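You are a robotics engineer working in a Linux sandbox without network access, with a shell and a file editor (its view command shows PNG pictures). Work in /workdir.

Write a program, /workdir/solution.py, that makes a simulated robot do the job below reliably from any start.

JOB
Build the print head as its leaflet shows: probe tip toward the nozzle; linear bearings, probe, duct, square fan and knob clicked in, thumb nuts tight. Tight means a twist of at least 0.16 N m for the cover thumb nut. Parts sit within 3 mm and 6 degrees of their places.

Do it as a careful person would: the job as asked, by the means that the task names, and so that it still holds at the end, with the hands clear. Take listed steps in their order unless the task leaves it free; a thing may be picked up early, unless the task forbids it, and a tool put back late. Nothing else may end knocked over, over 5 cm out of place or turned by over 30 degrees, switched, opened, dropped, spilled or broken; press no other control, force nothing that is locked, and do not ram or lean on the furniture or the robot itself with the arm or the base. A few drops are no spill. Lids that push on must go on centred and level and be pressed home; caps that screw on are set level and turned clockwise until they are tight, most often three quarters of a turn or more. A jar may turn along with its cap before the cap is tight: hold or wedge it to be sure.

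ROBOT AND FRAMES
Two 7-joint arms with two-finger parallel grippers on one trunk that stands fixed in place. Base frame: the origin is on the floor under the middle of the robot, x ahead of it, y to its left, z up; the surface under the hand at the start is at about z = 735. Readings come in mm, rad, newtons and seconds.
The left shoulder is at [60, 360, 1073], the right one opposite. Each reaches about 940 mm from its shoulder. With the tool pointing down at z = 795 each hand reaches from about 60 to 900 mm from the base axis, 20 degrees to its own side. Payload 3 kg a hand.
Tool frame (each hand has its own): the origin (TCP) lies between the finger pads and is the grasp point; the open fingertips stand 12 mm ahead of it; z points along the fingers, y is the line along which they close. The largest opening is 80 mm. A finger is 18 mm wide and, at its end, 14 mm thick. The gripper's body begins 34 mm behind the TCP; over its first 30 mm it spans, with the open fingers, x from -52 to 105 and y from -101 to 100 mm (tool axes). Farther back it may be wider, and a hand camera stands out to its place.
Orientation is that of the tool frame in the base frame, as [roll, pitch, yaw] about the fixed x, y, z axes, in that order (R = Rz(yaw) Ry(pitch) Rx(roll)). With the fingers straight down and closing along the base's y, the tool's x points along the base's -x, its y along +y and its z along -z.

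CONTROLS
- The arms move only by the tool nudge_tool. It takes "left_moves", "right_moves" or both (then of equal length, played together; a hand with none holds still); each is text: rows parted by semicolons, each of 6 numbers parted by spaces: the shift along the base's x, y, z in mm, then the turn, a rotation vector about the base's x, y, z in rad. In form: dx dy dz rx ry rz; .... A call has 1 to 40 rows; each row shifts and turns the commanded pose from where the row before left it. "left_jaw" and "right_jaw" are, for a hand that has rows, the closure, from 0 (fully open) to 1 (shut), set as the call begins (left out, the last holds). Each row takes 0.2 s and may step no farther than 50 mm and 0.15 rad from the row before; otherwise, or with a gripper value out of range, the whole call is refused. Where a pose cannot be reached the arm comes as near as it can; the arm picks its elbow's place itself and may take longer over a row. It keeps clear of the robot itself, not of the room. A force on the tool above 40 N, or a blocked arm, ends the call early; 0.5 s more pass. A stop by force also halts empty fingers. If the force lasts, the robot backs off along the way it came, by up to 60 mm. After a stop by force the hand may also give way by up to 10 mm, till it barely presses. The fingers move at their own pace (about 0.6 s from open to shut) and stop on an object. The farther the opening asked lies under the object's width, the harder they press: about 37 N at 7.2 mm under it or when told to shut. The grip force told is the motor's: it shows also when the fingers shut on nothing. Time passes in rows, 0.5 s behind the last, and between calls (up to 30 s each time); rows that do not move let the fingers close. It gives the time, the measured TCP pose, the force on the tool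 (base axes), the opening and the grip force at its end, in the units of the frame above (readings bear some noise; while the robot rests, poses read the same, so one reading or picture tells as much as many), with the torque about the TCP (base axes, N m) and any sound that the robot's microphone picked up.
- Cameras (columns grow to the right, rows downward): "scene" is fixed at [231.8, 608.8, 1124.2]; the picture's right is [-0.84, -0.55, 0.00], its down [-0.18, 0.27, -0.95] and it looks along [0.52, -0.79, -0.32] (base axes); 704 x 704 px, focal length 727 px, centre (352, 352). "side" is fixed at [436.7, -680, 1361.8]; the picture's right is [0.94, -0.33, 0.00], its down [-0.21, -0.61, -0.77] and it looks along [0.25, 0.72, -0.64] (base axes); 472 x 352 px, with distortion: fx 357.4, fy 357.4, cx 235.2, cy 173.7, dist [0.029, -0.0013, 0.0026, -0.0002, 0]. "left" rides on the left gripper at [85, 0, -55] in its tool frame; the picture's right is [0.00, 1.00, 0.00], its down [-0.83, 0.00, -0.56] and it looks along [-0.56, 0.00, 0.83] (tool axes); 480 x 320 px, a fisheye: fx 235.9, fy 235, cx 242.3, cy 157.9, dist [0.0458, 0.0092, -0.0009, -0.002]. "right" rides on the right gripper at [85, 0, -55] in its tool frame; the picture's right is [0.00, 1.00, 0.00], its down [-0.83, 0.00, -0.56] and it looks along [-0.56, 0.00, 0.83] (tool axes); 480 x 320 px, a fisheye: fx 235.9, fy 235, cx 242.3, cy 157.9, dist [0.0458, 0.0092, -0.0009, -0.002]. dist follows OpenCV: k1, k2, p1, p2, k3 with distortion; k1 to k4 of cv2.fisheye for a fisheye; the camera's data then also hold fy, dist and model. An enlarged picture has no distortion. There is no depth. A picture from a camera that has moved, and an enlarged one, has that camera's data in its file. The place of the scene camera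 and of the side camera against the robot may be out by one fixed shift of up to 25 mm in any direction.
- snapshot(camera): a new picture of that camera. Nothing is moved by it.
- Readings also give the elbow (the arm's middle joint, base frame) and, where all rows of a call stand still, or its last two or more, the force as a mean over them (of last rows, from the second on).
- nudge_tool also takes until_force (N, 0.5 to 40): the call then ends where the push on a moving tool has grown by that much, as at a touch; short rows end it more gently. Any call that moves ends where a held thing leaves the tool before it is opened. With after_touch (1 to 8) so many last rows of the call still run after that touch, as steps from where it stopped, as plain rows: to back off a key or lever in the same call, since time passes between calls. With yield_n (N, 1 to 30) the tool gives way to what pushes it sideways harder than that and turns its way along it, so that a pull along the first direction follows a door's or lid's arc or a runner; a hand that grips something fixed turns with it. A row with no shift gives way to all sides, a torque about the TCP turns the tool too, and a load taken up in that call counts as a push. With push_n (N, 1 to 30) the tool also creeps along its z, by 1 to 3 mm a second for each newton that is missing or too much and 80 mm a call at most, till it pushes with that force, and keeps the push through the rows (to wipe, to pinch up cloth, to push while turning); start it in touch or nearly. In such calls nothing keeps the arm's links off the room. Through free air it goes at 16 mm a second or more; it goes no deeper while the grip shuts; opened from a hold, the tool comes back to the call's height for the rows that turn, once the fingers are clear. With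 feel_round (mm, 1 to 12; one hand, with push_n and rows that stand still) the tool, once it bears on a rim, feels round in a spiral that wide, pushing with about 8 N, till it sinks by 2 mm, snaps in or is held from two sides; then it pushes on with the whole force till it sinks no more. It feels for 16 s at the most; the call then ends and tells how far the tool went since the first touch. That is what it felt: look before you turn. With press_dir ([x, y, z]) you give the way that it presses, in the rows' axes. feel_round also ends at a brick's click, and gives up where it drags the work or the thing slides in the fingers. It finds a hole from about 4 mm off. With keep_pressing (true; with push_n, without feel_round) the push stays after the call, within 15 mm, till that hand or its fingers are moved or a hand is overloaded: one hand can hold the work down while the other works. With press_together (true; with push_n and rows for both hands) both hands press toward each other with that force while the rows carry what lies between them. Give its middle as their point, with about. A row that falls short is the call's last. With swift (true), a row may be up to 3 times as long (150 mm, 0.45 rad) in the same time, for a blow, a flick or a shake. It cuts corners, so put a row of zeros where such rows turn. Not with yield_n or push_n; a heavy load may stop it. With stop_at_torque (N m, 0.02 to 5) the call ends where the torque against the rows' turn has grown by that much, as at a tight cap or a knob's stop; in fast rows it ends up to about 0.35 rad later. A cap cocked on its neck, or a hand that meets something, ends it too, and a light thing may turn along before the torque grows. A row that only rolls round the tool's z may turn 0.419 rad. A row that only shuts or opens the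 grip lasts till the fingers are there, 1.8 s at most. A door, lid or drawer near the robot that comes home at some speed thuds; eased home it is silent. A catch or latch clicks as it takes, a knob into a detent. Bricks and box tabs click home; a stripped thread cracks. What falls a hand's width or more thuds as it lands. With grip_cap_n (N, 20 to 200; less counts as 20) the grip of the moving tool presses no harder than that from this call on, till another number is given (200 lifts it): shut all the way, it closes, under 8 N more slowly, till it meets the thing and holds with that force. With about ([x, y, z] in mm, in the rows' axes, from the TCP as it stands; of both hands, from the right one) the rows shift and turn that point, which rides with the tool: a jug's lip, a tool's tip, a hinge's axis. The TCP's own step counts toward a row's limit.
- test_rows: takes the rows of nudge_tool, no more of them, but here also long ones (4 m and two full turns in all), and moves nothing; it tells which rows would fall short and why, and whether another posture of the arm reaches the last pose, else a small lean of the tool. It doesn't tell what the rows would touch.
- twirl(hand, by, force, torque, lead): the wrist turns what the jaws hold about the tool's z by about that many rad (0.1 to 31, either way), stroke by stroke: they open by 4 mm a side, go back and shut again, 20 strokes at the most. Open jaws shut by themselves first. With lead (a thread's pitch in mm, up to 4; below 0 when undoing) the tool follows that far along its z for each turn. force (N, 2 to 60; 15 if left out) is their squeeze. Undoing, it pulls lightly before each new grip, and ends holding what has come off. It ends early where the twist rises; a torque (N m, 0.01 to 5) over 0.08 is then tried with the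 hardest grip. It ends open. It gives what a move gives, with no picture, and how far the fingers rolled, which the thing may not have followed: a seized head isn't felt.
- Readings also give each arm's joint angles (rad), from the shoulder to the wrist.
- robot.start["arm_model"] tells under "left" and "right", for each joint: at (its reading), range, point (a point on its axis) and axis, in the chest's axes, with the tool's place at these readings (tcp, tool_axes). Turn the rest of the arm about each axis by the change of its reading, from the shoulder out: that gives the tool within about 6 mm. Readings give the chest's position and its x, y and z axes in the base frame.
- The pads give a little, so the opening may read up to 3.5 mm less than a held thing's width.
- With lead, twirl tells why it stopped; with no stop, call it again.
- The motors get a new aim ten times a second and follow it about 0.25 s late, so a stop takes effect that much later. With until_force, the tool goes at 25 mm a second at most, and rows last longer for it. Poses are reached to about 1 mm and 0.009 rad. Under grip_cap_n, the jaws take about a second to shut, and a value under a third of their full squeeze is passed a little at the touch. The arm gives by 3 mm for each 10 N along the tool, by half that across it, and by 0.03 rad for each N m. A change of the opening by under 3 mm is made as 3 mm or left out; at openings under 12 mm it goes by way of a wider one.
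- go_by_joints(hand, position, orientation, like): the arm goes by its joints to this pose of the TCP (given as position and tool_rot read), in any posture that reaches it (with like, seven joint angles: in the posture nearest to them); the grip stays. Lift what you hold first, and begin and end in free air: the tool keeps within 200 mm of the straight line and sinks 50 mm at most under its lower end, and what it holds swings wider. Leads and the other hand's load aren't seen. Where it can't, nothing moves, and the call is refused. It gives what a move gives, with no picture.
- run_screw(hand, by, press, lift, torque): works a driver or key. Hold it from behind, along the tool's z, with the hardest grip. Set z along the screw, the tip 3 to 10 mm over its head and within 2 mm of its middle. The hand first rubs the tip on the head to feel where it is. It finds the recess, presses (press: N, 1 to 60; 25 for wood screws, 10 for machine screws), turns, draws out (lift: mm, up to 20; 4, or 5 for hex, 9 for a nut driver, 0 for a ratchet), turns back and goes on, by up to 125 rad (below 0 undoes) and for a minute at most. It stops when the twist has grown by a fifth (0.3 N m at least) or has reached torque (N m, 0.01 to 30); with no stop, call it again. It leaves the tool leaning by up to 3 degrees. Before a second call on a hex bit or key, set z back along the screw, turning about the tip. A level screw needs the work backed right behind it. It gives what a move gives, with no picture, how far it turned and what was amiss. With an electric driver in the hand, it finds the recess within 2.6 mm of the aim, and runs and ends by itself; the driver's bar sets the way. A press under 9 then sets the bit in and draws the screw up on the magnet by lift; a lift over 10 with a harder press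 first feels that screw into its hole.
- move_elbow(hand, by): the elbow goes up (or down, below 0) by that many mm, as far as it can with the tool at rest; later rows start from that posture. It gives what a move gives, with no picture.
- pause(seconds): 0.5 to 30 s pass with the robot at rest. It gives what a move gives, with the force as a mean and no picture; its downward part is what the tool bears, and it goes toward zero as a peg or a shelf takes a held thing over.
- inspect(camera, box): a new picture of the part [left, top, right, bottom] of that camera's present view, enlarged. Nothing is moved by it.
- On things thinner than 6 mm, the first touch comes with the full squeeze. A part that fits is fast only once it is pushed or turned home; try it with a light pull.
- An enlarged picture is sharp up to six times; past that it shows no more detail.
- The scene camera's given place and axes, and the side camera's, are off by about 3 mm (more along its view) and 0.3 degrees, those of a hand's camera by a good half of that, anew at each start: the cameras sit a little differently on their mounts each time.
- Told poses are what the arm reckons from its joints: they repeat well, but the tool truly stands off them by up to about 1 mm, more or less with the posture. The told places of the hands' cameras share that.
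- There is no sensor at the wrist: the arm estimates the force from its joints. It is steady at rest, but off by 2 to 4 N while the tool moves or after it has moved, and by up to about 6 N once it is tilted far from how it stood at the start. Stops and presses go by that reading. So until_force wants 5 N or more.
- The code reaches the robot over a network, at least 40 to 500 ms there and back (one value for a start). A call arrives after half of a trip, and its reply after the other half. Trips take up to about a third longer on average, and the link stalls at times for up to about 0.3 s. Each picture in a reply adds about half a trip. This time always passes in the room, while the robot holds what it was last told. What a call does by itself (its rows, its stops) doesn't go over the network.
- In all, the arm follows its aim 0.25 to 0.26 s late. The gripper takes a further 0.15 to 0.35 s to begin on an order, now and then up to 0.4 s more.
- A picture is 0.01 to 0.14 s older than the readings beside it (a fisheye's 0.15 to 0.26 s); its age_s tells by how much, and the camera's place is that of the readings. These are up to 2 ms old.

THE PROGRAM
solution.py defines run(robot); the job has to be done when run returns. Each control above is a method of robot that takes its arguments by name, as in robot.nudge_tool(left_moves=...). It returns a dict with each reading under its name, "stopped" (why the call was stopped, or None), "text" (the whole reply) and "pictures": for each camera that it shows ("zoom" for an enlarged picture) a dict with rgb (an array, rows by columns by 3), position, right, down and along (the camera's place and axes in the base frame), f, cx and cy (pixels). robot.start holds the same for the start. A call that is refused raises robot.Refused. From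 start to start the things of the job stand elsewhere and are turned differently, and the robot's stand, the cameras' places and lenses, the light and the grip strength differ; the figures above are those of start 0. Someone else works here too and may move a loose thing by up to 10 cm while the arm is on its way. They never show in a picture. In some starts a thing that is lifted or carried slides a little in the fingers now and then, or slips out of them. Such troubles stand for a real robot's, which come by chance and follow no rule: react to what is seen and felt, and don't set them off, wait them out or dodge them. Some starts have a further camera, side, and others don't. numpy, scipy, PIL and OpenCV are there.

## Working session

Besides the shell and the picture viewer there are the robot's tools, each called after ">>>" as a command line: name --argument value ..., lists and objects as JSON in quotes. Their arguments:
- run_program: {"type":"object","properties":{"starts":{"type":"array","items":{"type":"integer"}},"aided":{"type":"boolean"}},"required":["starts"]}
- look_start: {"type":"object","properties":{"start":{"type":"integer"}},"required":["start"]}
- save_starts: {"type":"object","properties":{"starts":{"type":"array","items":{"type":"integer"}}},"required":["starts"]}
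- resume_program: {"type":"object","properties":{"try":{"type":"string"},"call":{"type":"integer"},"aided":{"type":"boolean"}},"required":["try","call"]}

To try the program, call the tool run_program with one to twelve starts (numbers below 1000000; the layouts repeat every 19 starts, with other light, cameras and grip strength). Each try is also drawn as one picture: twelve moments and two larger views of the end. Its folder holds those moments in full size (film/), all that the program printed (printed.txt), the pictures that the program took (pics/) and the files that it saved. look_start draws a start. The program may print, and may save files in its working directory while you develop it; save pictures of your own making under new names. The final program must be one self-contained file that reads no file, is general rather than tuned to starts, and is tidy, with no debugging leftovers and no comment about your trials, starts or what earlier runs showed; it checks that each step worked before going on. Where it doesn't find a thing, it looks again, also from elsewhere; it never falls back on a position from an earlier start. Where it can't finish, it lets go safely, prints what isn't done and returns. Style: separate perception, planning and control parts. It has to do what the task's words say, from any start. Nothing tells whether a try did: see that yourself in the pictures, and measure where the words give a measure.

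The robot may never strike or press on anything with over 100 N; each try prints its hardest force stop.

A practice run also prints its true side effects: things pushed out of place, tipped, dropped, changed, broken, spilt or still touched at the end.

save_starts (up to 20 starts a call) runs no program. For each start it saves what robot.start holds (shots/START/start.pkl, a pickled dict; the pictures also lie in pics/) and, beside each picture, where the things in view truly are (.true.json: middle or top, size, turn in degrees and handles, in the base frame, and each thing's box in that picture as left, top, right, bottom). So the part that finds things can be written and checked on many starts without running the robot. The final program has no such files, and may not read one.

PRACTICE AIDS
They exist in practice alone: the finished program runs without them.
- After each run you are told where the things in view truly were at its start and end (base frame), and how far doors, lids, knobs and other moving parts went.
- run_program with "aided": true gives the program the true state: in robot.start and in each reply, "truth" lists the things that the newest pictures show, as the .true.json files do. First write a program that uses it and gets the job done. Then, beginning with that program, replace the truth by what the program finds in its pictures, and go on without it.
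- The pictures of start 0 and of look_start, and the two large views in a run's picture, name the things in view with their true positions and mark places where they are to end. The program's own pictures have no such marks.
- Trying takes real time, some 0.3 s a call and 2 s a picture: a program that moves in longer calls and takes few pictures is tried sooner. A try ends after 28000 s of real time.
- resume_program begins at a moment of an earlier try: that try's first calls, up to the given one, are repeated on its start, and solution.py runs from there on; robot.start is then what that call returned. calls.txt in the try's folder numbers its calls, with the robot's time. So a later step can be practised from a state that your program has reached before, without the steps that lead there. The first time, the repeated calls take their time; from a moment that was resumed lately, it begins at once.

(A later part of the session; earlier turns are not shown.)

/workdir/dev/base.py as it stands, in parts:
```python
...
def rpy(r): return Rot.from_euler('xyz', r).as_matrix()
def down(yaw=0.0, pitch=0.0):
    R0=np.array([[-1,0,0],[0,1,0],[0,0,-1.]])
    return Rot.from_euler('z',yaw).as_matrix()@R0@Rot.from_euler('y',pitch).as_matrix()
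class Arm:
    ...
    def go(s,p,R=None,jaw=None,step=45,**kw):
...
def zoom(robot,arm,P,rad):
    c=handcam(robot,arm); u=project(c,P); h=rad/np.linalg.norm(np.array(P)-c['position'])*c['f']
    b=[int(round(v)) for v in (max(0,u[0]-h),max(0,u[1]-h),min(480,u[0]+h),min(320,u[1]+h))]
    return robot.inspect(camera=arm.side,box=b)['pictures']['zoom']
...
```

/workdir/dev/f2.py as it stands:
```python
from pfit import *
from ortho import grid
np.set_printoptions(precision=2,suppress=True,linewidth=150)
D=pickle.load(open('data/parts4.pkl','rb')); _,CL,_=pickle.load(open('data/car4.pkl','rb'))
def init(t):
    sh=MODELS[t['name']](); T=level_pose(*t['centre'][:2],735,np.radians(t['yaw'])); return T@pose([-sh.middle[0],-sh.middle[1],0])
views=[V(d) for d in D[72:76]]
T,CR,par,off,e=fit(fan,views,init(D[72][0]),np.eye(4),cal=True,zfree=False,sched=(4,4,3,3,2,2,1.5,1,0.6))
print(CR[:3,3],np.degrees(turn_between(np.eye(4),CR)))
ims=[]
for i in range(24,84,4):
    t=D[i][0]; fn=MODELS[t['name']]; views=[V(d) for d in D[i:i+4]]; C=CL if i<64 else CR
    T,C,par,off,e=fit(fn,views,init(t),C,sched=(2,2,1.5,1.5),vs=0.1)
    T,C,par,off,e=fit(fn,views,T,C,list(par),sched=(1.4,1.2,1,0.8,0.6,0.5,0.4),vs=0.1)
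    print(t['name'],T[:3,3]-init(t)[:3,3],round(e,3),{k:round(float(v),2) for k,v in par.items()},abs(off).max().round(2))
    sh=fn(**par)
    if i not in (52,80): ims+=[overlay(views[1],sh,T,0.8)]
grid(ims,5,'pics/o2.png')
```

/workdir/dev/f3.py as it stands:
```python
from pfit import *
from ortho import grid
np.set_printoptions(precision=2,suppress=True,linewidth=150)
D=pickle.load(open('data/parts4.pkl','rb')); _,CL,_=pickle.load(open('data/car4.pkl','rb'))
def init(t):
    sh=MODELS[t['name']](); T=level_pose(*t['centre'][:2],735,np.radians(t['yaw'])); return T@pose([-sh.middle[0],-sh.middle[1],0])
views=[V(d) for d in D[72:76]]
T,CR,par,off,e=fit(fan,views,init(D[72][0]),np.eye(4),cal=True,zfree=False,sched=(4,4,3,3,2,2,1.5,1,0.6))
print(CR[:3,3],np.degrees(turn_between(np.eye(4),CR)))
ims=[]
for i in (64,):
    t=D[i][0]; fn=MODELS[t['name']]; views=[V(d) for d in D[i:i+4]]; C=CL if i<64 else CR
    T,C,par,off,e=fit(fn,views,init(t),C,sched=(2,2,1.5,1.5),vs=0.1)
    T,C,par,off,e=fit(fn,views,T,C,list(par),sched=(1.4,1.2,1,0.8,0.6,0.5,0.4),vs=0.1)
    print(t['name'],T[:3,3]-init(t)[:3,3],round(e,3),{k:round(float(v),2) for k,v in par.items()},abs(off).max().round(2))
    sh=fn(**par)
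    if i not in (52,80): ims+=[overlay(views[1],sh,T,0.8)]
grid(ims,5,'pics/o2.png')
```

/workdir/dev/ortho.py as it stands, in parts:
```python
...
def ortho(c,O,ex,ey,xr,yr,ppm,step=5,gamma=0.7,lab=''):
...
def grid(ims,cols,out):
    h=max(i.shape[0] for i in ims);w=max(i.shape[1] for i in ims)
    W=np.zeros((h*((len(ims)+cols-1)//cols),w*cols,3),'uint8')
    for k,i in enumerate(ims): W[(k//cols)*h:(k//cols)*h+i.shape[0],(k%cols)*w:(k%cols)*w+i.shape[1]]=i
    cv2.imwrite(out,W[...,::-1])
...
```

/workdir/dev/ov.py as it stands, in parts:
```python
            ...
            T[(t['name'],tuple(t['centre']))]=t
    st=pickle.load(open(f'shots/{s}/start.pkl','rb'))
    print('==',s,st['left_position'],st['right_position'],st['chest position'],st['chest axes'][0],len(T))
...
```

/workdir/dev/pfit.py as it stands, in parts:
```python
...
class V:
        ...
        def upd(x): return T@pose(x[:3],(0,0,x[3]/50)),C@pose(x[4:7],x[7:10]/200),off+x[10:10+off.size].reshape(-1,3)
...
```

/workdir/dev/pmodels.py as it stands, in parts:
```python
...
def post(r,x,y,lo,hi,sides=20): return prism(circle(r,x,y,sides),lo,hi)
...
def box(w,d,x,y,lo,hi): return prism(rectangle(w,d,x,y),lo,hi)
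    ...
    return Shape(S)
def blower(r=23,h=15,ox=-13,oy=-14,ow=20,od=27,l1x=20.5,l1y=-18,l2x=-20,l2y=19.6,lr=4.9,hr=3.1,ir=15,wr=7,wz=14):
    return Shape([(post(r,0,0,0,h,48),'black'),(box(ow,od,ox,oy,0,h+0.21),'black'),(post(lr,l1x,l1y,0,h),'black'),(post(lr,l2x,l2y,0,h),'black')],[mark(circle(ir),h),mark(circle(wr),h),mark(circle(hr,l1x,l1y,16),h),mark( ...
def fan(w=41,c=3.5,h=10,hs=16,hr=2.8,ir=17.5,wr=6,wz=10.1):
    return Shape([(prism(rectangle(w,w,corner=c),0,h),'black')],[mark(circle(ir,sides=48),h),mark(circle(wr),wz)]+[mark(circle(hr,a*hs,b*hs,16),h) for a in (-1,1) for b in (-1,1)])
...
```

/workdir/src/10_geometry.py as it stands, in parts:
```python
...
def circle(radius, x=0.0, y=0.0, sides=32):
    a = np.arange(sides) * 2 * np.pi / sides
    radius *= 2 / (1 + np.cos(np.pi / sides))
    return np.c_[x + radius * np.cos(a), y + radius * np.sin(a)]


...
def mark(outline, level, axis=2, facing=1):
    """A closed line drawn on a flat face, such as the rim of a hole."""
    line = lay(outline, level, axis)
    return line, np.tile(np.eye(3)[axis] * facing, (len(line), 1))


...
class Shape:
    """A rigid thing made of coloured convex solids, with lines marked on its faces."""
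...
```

View /workdir/pics/o2.png

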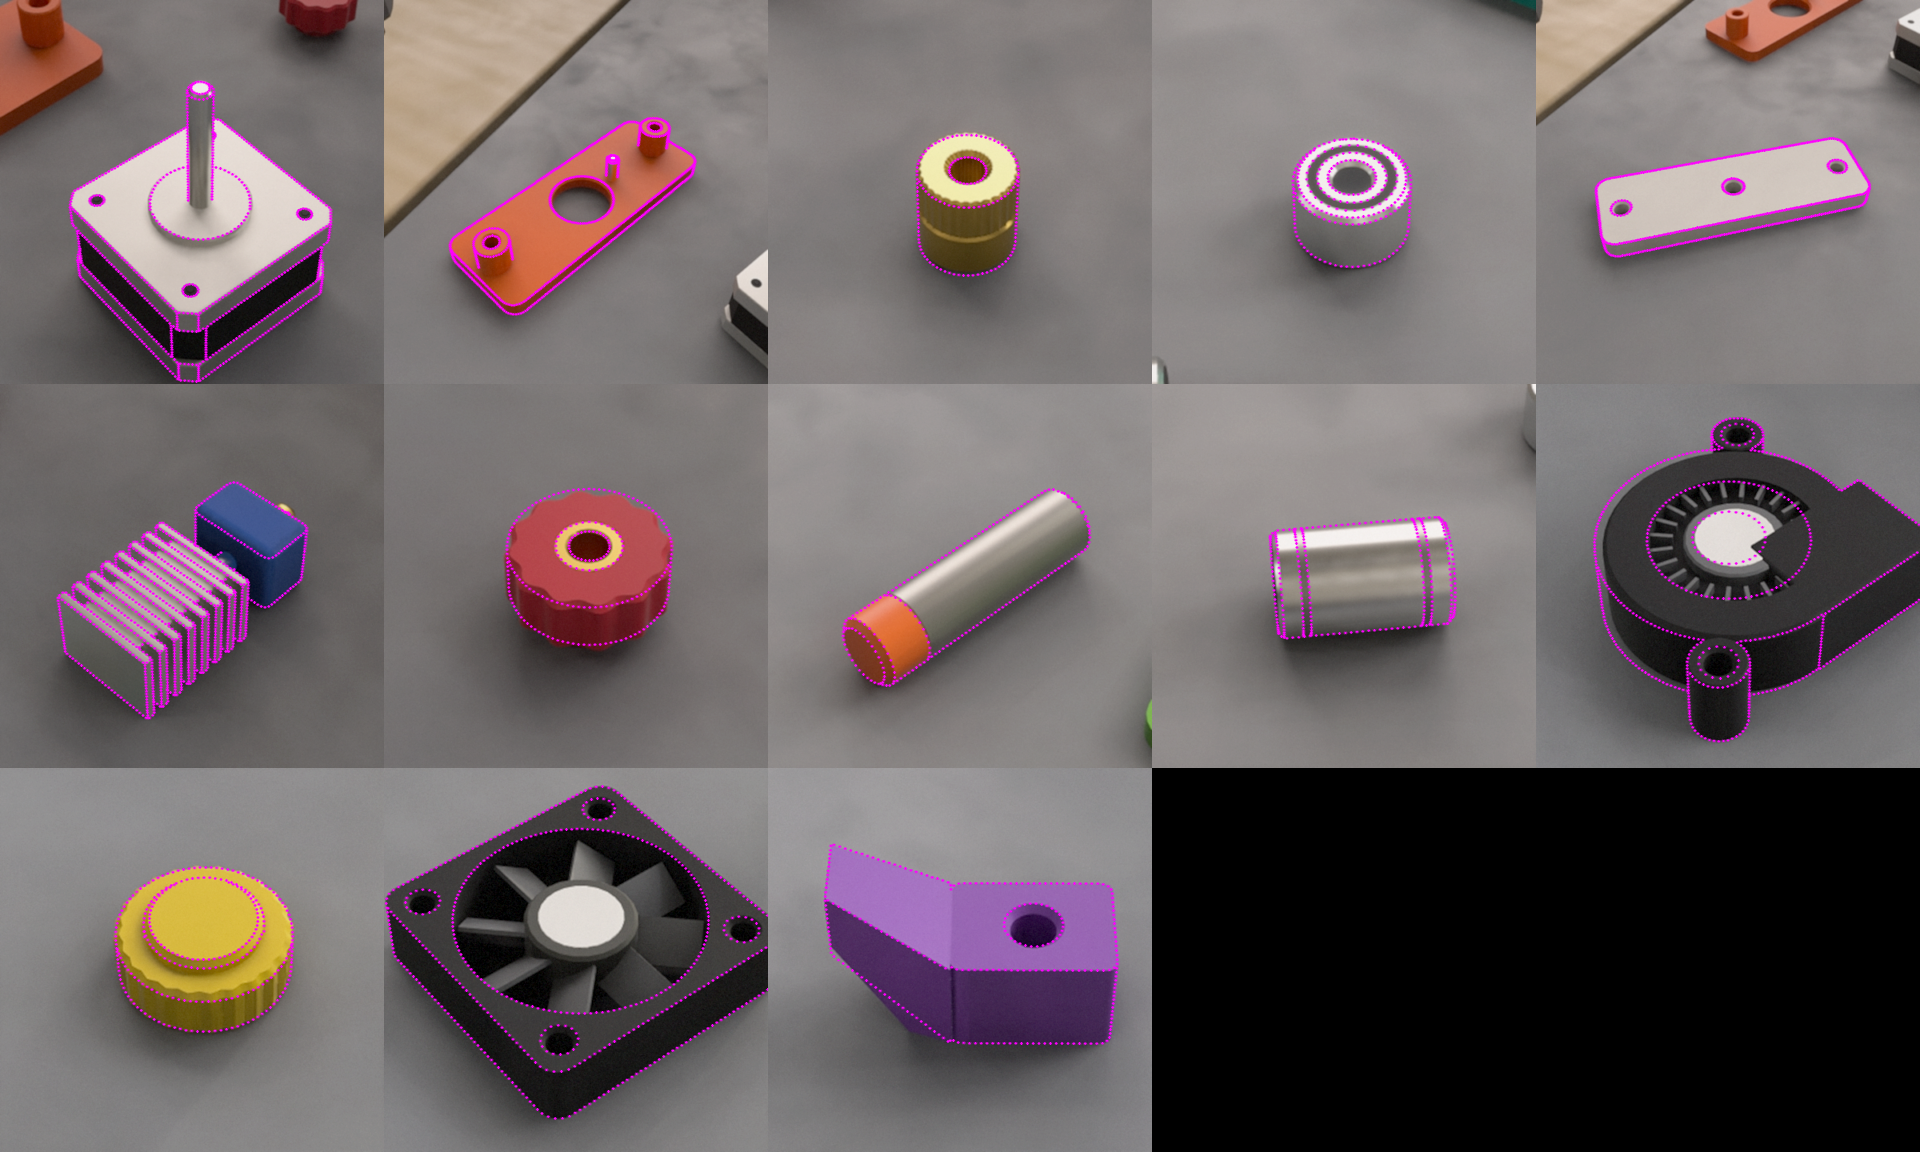

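```bash
cd /workdir
python3 - <<'E'
s=open('dev/pmodels.py').read()
a=s.index('def blower'); b=s.index('def fan')
s=s[:a]+'''def blower(r=23,h=15,ox=-13,oy=-14,ow=20,od=27,l1x=20.5,l1y=-18,l2x=-20,l2y=19.6,lr=4.9,hr=3.1,ir=15,wr=7,wz=14):
    return Shape([(post(r,0,0,0,h,48),'black'),(box(ow,od,ox,oy,0,h+0.21),'black'),(post(lr,l1x,l1y,0,h),'black'),(post(lr,l2x,l2y,0,h),'black')],[mark(circle(ir),h),mark(circle(wr),h),mark(circle(hr,l1x,l1y,16),h),mark(circle(hr,l2x,l2y,16),h)])
'''+s[b:]
open('dev/pmodels.py','w').write(s)
E
sed -e 's/range(24,84,4)/(64,)/' dev/f2.py > dev/f3.py; python3 dev/f3.py
cat dev/base.py > solution.py; cat >> solution.py <<'E'
def brief(o): return [l for l in o['text'].split('\n') if not l.startswith(('right','chest','left_joint','left_elbow','left joints'))], o['stopped']
def run(robot):
    L=Arm(robot,'left'); R=Arm(robot,'right'); D=[]
    print(robot.test_rows(left_moves='100 0 0 0 0 0; 300 0 0 0 0 0; -300 0 0 0 0 3'))
    print(robot.test_rows(left_moves='10 0 0 0 0 1'))
    for i in range(4):
        o=robot.nudge_tool(left_moves='0 0 0 0 0 0'); print(o['left_position'],o['left_tool_rot'])
    for i in range(3):
        o=robot.nudge_tool(left_moves='-45 0 0 0 0 0.14;-45 0 0 0 0 0.14'); print(o['left_position'],o['left_tool_rot'])
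        o=robot.pause(seconds=1); print(' p',o['left_position'],o['left_tool_rot'])
        o=robot.nudge_tool(left_moves=';'.join(['9 0 0 0 0 -0.028']*10)); print(o['left_position'],o['left_tool_rot'])
    for i in range(8):
        o=robot.nudge_tool(left_moves='%f 0 0 0 0 0'%(0.3 if i<3 else -0.3)); print('small',o['left_position'],o['left_tool_rot'])
    L.upd(o); L.cp=L.p.copy()
    L.go([450,150,950],down(0))
    for jaw in (0,0.4,0.75,1):
        o=robot.nudge_tool(left_moves='0 0 0 0 0 0',left_jaw=jaw); L.upd(o); print(brief(o))
        w=o['left_grip_width']
        for P,r in (([0,w/2+7,0],25),([0,-w/2-7,0],25),([0,0,0],w/2+25)):
            D.append((w,L.p,L.R,zoom(robot,L,L.p+L.R@P,r)))
    o=robot.nudge_tool(left_moves='0 0 0 0 0 0',left_jaw=0.5)
    R.go([480,-140,990],down(1.57,-0.9))
    for yaw in (0,-0.8,-1.57):
        L.go([480,150,950],down(yaw))
        D.append((40,L.p,L.R,zoom(robot,R,L.p+[0,0,40],125)))
        D.append((40,L.p,L.R,zoom(robot,R,L.p+[0,0,20],55)))
    pickle.dump(D,open('hand.pkl','wb'))
E
```

```text
[-1.3  -0.12  5.36] [ 0.42  0.35 -0.35]
round blower [ 1.27 -1.19  0.85] 0.098 {'r': 22.96, 'h': 14.13, 'ox': -12.87, 'oy': -13.62, 'ow': 19.73, 'od': 26.54, 'l1x': 20.97, 'l1y': -17.87, 'l2x': -19.37, 'l2y': 19.59, 'lr': 4.95, 'hr': 3.23, 'ir': 14.87, 'wr': 6.96, 'wz': 14.0} 0.03
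```

>>> run_program --starts '[4]'

```text
start 4: the program ran to its end; ended at 56 s after 51 calls; force stops 0; side effects: none; picture: runs/006_start4/film.png
truly, at the start (base frame, mm): head carriage middle [484.0, -4.0, 767.0], turned -93.0 degrees; extruder motor middle [507.0, 171.0, 763.0], turned 69.0 degrees; extruder body middle [516.0, 261.0, 744.0], turned 164.0 degrees; drive gear middle [561.0, 123.0, 742.0], turned 178.0 degrees; idler wheel middle [354.0, 19.0, 740.0], turned 5.0 degrees; extruder cover middle [378.0, 221.0, 738.0], turned -46.0 degrees; hot end middle [622.0, -9.0, 743.0], turned 104.0 degrees; round blower middle [583.0, -195.0, 742.0], turned 97.0 degrees; cover thumb nut middle [607.0, 188.0, 741.0], turned 125.0 degrees; cover thumb nut middle [603.0, 77.0, 741.0], turned 120.0 degrees; feed knob middle [362.0, -314.0, 740.0], turned 47.0 degrees; square fan middle [504.0, -288.0, 740.0], turned 157.0 degrees; air duct middle [444.0, -146.0, 746.0], turned -62.0 degrees; bed probe middle [341.0, -84.0, 741.0], turned -109.0 degrees; linear bearing middle [298.0, -254.0, 742.0], turned -5.0 degrees; linear bearing middle [303.0, 30.0, 742.0], turned -54.0 degrees
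truly, at the end (base frame, mm): head carriage middle [484.0, -4.0, 767.0], turned -93.0 degrees; extruder motor middle [507.0, 171.0, 763.0], turned 69.0 degrees; extruder body middle [516.0, 261.0, 744.0], turned 164.0 degrees; drive gear middle [561.0, 123.0, 742.0], turned 178.0 degrees; idler wheel middle [354.0, 19.0, 740.0], turned 5.0 degrees; extruder cover middle [378.0, 221.0, 738.0], turned -46.0 degrees; hot end middle [622.0, -9.0, 743.0], turned 104.0 degrees; round blower middle [583.0, -195.0, 742.0], turned 97.0 degrees; cover thumb nut middle [607.0, 188.0, 741.0], turned 125.0 degrees; cover thumb nut middle [603.0, 77.0, 741.0], turned 120.0 degrees; feed knob middle [362.0, -314.0, 740.0], turned 47.0 degrees; square fan middle [504.0, -288.0, 740.0], turned 157.0 degrees; air duct middle [444.0, -146.0, 746.0], turned -62.0 degrees; bed probe middle [341.0, -84.0, 741.0], turned -109.0 degrees; linear bearing middle [298.0, -254.0, 742.0], turned -5.0 degrees; linear bearing middle [303.0, 30.0, 742.0], turned -54.0 degrees
ow 2, 3 (row 2: the arm is stretched; short by 144.0 mm and 0.0 rad; another posture of the arm reaches the last pose)', 'left hand would fall short': 'row 2, 3 (row 2: the arm is stretched; short by 144.0 mm and 0.0 rad; another posture of the arm reaches the last pose)', 'pictures': {}}
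{'stopped': None, 'text': 'every row is in reach', 'every row is in reach': '', 'pictures': {}}
[579.6, 193.8, 1009.0] [-3.142, -0.002, 3.14]
[579.5, 193.8, 1009.0] [-3.142, -0.002, 3.14]
[579.6, 193.8, 1009.0] [-3.142, -0.002, 3.14]
[579.6, 193.8, 1009.0] [-3.142, -0.002, 3.14]
[489.4, 193.4, 1008.7] [-3.142, 0.004, -2.86]
 p [489.6, 193.6, 1009.0] [3.14, 0.0, -2.864]
[579.4, 194.1, 1009.1] [3.14, -0.004, 3.138]
[489.7, 194.3, 1008.3] [-3.14, 0.003, -2.863]
 p [489.8, 194.3, 1009.0] [3.141, 0.0, -2.866]
[579.4, 194.0, 1009.0] [-3.14, -0.007, -3.138]
[489.8, 194.3, 1009.0] [-3.14, 0.005, -2.862]
 p [489.5, 194.2, 1008.8] [-3.142, 0.002, -2.866]
[579.0, 193.5, 1008.6] [-3.141, -0.005, -3.141]
small [579.3, 193.3, 1008.9] [-3.141, -0.004, -3.141]
small [579.9, 193.3, 1009.3] [-3.141, -0.005, -3.141]
small [579.9, 193.3, 1009.3] [-3.141, -0.005, -3.141]
small [579.9, 193.3, 1009.3] [-3.141, -0.005, -3.141]
small [579.9, 193.3, 1009.3] [-3.141, -0.005, -3.141]
small [579.9, 193.3, 1009.3] [-3.141, -0.005, -3.141]
small [579.1, 193.7, 1009.1] [-3.141, -0.004, -3.141]
small [579.1, 193.6, 1009.0] [-3.141, -0.005, -3.141]
(['time_s: 32.9', 'left_position: [449.7, 150.5, 949.8]', 'left_tool_rot: [-3.141, -0.002, -3.14]', 'left_force: [-1.5, -1.5, 0.4]', 'left_mean force: [-1.53, -1.45, 0.4]', 'left_moment: [0.23, -0.19, -0.16]', 'left_grip_width: 80.0', 'left_gripper_force: 0.0'], None)
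(['time_s: 35.6', 'left_position: [449.7, 150.5, 949.8]', 'left_tool_rot: [-3.141, -0.002, -3.14]', 'left_force: [-1.5, -1.5, 0.4]', 'left_mean force: [-1.5, -1.46, 0.42]', 'left_moment: [0.24, -0.18, -0.16]', 'left_grip_width: 48.0', 'left_gripper_force: 0.1'], None)
(['time_s: 38.4', 'left_position: [449.7, 150.5, 949.8]', 'left_tool_rot: [-3.141, -0.002, -3.14]', 'left_force: [-1.5, -1.5, 0.4]', 'left_mean force: [-1.49, -1.45, 0.39]', 'left_moment: [0.23, -0.17, -0.15]', 'left_grip_width: 20.0', 'left_gripper_force: 0.0'], None)
(['time_s: 41.1', 'left_position: [449.6, 150.5, 949.8]', 'left_tool_rot: [-3.141, -0.002, -3.14]', 'left_force: [-1.5, -1.5, 0.5]', 'left_mean force: [-1.47, -1.48, 0.4]', 'left_moment: [0.23, -0.17, -0.16]', 'left_grip_width: 0.0', 'left_gripper_force: 21.5'], None)
```

```bash
cd /workdir; R=$(ls -d runs/* | tail -1); head -24 $R/printed.txt; cp $R/hand.pkl data/; python3 - <<'E'
import sys; sys.path.insert(0,'dev')
from ortho import *
D=pickle.load(open('data/hand.pkl','rb'))
ims=[]
for i,ax,r,ppm,st in ((12,0,120,2.6,20),(16,1,120,2.6,20),(17,1,52,6,5)):
    w,p,R,c=D[i]; ims.append(ortho(c,p,R[:,ax],-R[:,2],(-r,r),(-r*0.4,r*1.3),ppm,step=st))
ims+=[(255*(D[i][3]['rgb'][::-1,::-1]/255)**0.6).astype('uint8') for i in (0,5,15)]
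grid(ims,3,'pics/o1.png')
E
```

```text
{'stopped': None, 'text': 'left hand would fall short: row 2, 3 (row 2: the arm is stretched; short by 144.0 mm and 0.0 rad; another posture of the arm reaches the last pose)', 'left hand would fall short': 'row 2, 3 (row 2: the arm is stretched; short by 144.0 mm and 0.0 rad; another posture of the arm reaches the last pose)', 'pictures': {}}
{'stopped': None, 'text': 'every row is in reach', 'every row is in reach': '', 'pictures': {}}
[579.6, 193.8, 1009.0] [-3.142, -0.002, 3.14]
[579.5, 193.8, 1009.0] [-3.142, -0.002, 3.14]
[579.6, 193.8, 1009.0] [-3.142, -0.002, 3.14]
[579.6, 193.8, 1009.0] [-3.142, -0.002, 3.14]
[489.4, 193.4, 1008.7] [-3.142, 0.004, -2.86]
 p [489.6, 193.6, 1009.0] [3.14, 0.0, -2.864]
[579.4, 194.1, 1009.1] [3.14, -0.004, 3.138]
[489.7, 194.3, 1008.3] [-3.14, 0.003, -2.863]
 p [489.8, 194.3, 1009.0] [3.141, 0.0, -2.866]
[579.4, 194.0, 1009.0] [-3.14, -0.007, -3.138]
[489.8, 194.3, 1009.0] [-3.14, 0.005, -2.862]
 p [489.5, 194.2, 1008.8] [-3.142, 0.002, -2.866]
[579.0, 193.5, 1008.6] [-3.141, -0.005, -3.141]
small [579.3, 193.3, 1008.9] [-3.141, -0.004, -3.141]
small [579.9, 193.3, 1009.3] [-3.141, -0.005, -3.141]
small [579.9, 193.3, 1009.3] [-3.141, -0.005, -3.141]
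small [579.9, 193.3, 1009.3] [-3.141, -0.005, -3.141]
small [579.9, 193.3, 1009.3] [-3.141, -0.005, -3.141]
small [579.9, 193.3, 1009.3] [-3.141, -0.005, -3.141]
small [579.1, 193.7, 1009.1] [-3.141, -0.004, -3.141]
small [579.1, 193.6, 1009.0] [-3.141, -0.005, -3.141]
(['time_s: 32.9', 'left_position: [449.7, 150.5, 949.8]', 'left_tool_rot: [-3.141, -0.002, -3.14]', 'left_force: [-1.5, -1.5, 0.4]', 'left_mean force: [-1.53, -1.45, 0.4]', 'left_moment: [0.23, -0.19, -0.16]', 'left_grip_width: 80.0', 'left_gripper_force: 0.0'], None)
```

View /workdir/pics/o1.png

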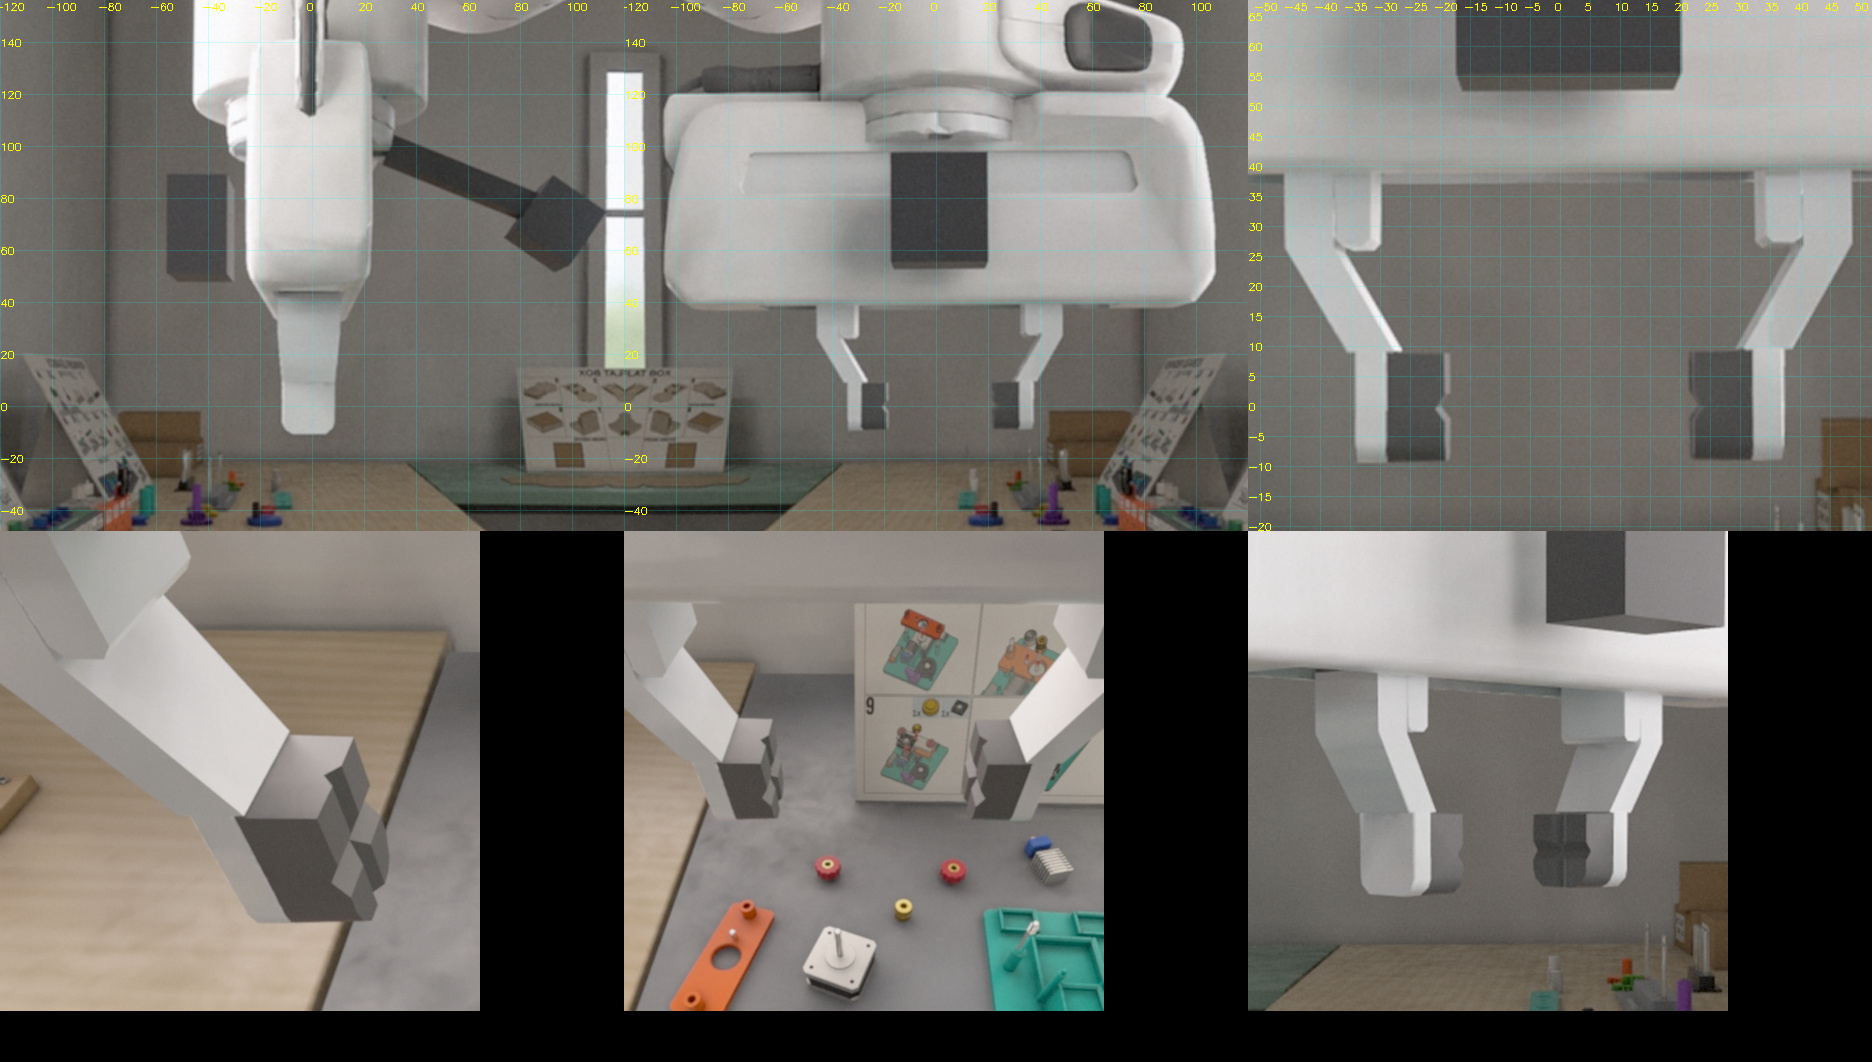

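```bash
cd /workdir; python3 - <<'E'
import sys,glob; sys.path.insert(0,'dev')
from ortho import *
np.set_printoptions(precision=2,suppress=True,linewidth=170)
for s in range(0,19,2):
    st=pickle.load(open(f'shots/{s}/start.pkl','rb'))
    for h in ('left',):
        c=st['pictures'][h]; R=rpy(st[h+'_tool_rot'])
        print(s,list(st['pictures']),R.T@(c['position']-st[h+'_position']),R.T@c['along'],c['f'],c['cx'],c['cy'],c.get('model'),c['rgb'].shape)
f=sorted(glob.glob('runs/004_start4/pics/*zoom.png'))
im=cv2.imread(f[0])[::-1,::-1].copy(); im2=cv2.imread(f[1])[::-1,::-1].copy()
a=im.astype(float); m=((a[...,1]-a[...,2])>0.25*a[...,1]).astype('uint8')
m=cv2.morphologyEx(m,cv2.MORPH_OPEN,np.ones((3,3)))
h=cv2.convexHull(np.argwhere(m)[:,::-1].astype('int32')); q=cv2.approxPolyN(h.astype('float32'),4).reshape(4,2); print(q)
c=q.mean(0); q=q[np.argsort(np.arctan2(*(q-c).T[::-1]))]
ppm=5; dst=np.array([[-64,76],[64,76],[64,-76],[-64,-76]])*0.99; dst=(dst*[1,-1]+[70,80])*ppm
w=cv2.warpPerspective(im,cv2.getPerspectiveTransform(q.astype('float32'),dst.astype('float32')),(140*ppm,160*ppm))
w=np.clip(w*2.2,0,255).astype('uint8')
for x in range(-60,70,10): cv2.line(w,((x+70)*ppm,0),((x+70)*ppm,999),(255,255,0),1); cv2.putText(w,str(x),((x+70)*ppm,10),0,0.4,(0,0,0))
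for y in range(-70,80,10): cv2.line(w,(0,(80-y)*ppm),(999,(80-y)*ppm),(255,255,0),1); cv2.putText(w,str(y),(0,(80-y)*ppm),0,0.4,(0,0,0))
grid([w[...,::-1],cv2.resize(np.clip(im2*2.2,0,255).astype('uint8'),(700,700))[...,::-1]],2,'pics/o1.png')
E
```

```text
0 ['scene', 'right', 'left', 'side'] [ 85.7    0.16 -54.4 ] [-0.56  0.    0.83] 235.9 242.3 157.9 fisheye (320, 480, 3)
2 ['scene', 'right', 'left', 'side'] [ 84.6   -0.35 -54.8 ] [-0.56 -0.    0.83] 235.9 242.3 157.9 fisheye (320, 480, 3)
4 ['scene', 'right', 'left', 'side'] [ 85.71  -0.81 -54.63] [-0.56  0.    0.83] 235.9 242.3 157.9 fisheye (320, 480, 3)
6 ['scene', 'right', 'left', 'side'] [ 85.49   0.35 -54.97] [-0.56  0.    0.83] 235.9 242.3 157.9 fisheye (320, 480, 3)
8 ['scene', 'right', 'left', 'side'] [ 84.3   0.3 -54.6] [-0.56  0.    0.83] 235.9 242.3 157.9 fisheye (320, 480, 3)
10 ['scene', 'right', 'left', 'side'] [ 85.4    0.45 -54.7 ] [-0.56 -0.    0.83] 235.9 242.3 157.9 fisheye (320, 480, 3)
12 ['scene', 'right', 'left', 'side'] [ 84.6    0.57 -54.7 ] [-0.56 -0.    0.83] 235.9 242.3 157.9 fisheye (320, 480, 3)
14 ['scene', 'right', 'left', 'side'] [ 85.9    0.51 -54.6 ] [-0.56 -0.    0.83] 235.9 242.3 157.9 fisheye (320, 480, 3)
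16 ['scene', 'right', 'left', 'side'] [ 85.4    0.78 -54.8 ] [-0.56 -0.    0.83] 235.9 242.3 157.9 fisheye (320, 480, 3)
18 ['scene', 'right', 'left', 'side'] [ 85.92  -0.38 -54.46] [-0.56  0.    0.83] 235.9 242.3 157.9 fisheye (320, 480, 3)
[[361.54 444.65]
 [ 99.61 441.34]
 [106.45   0.  ]
 [417.25   0.  ]]
```

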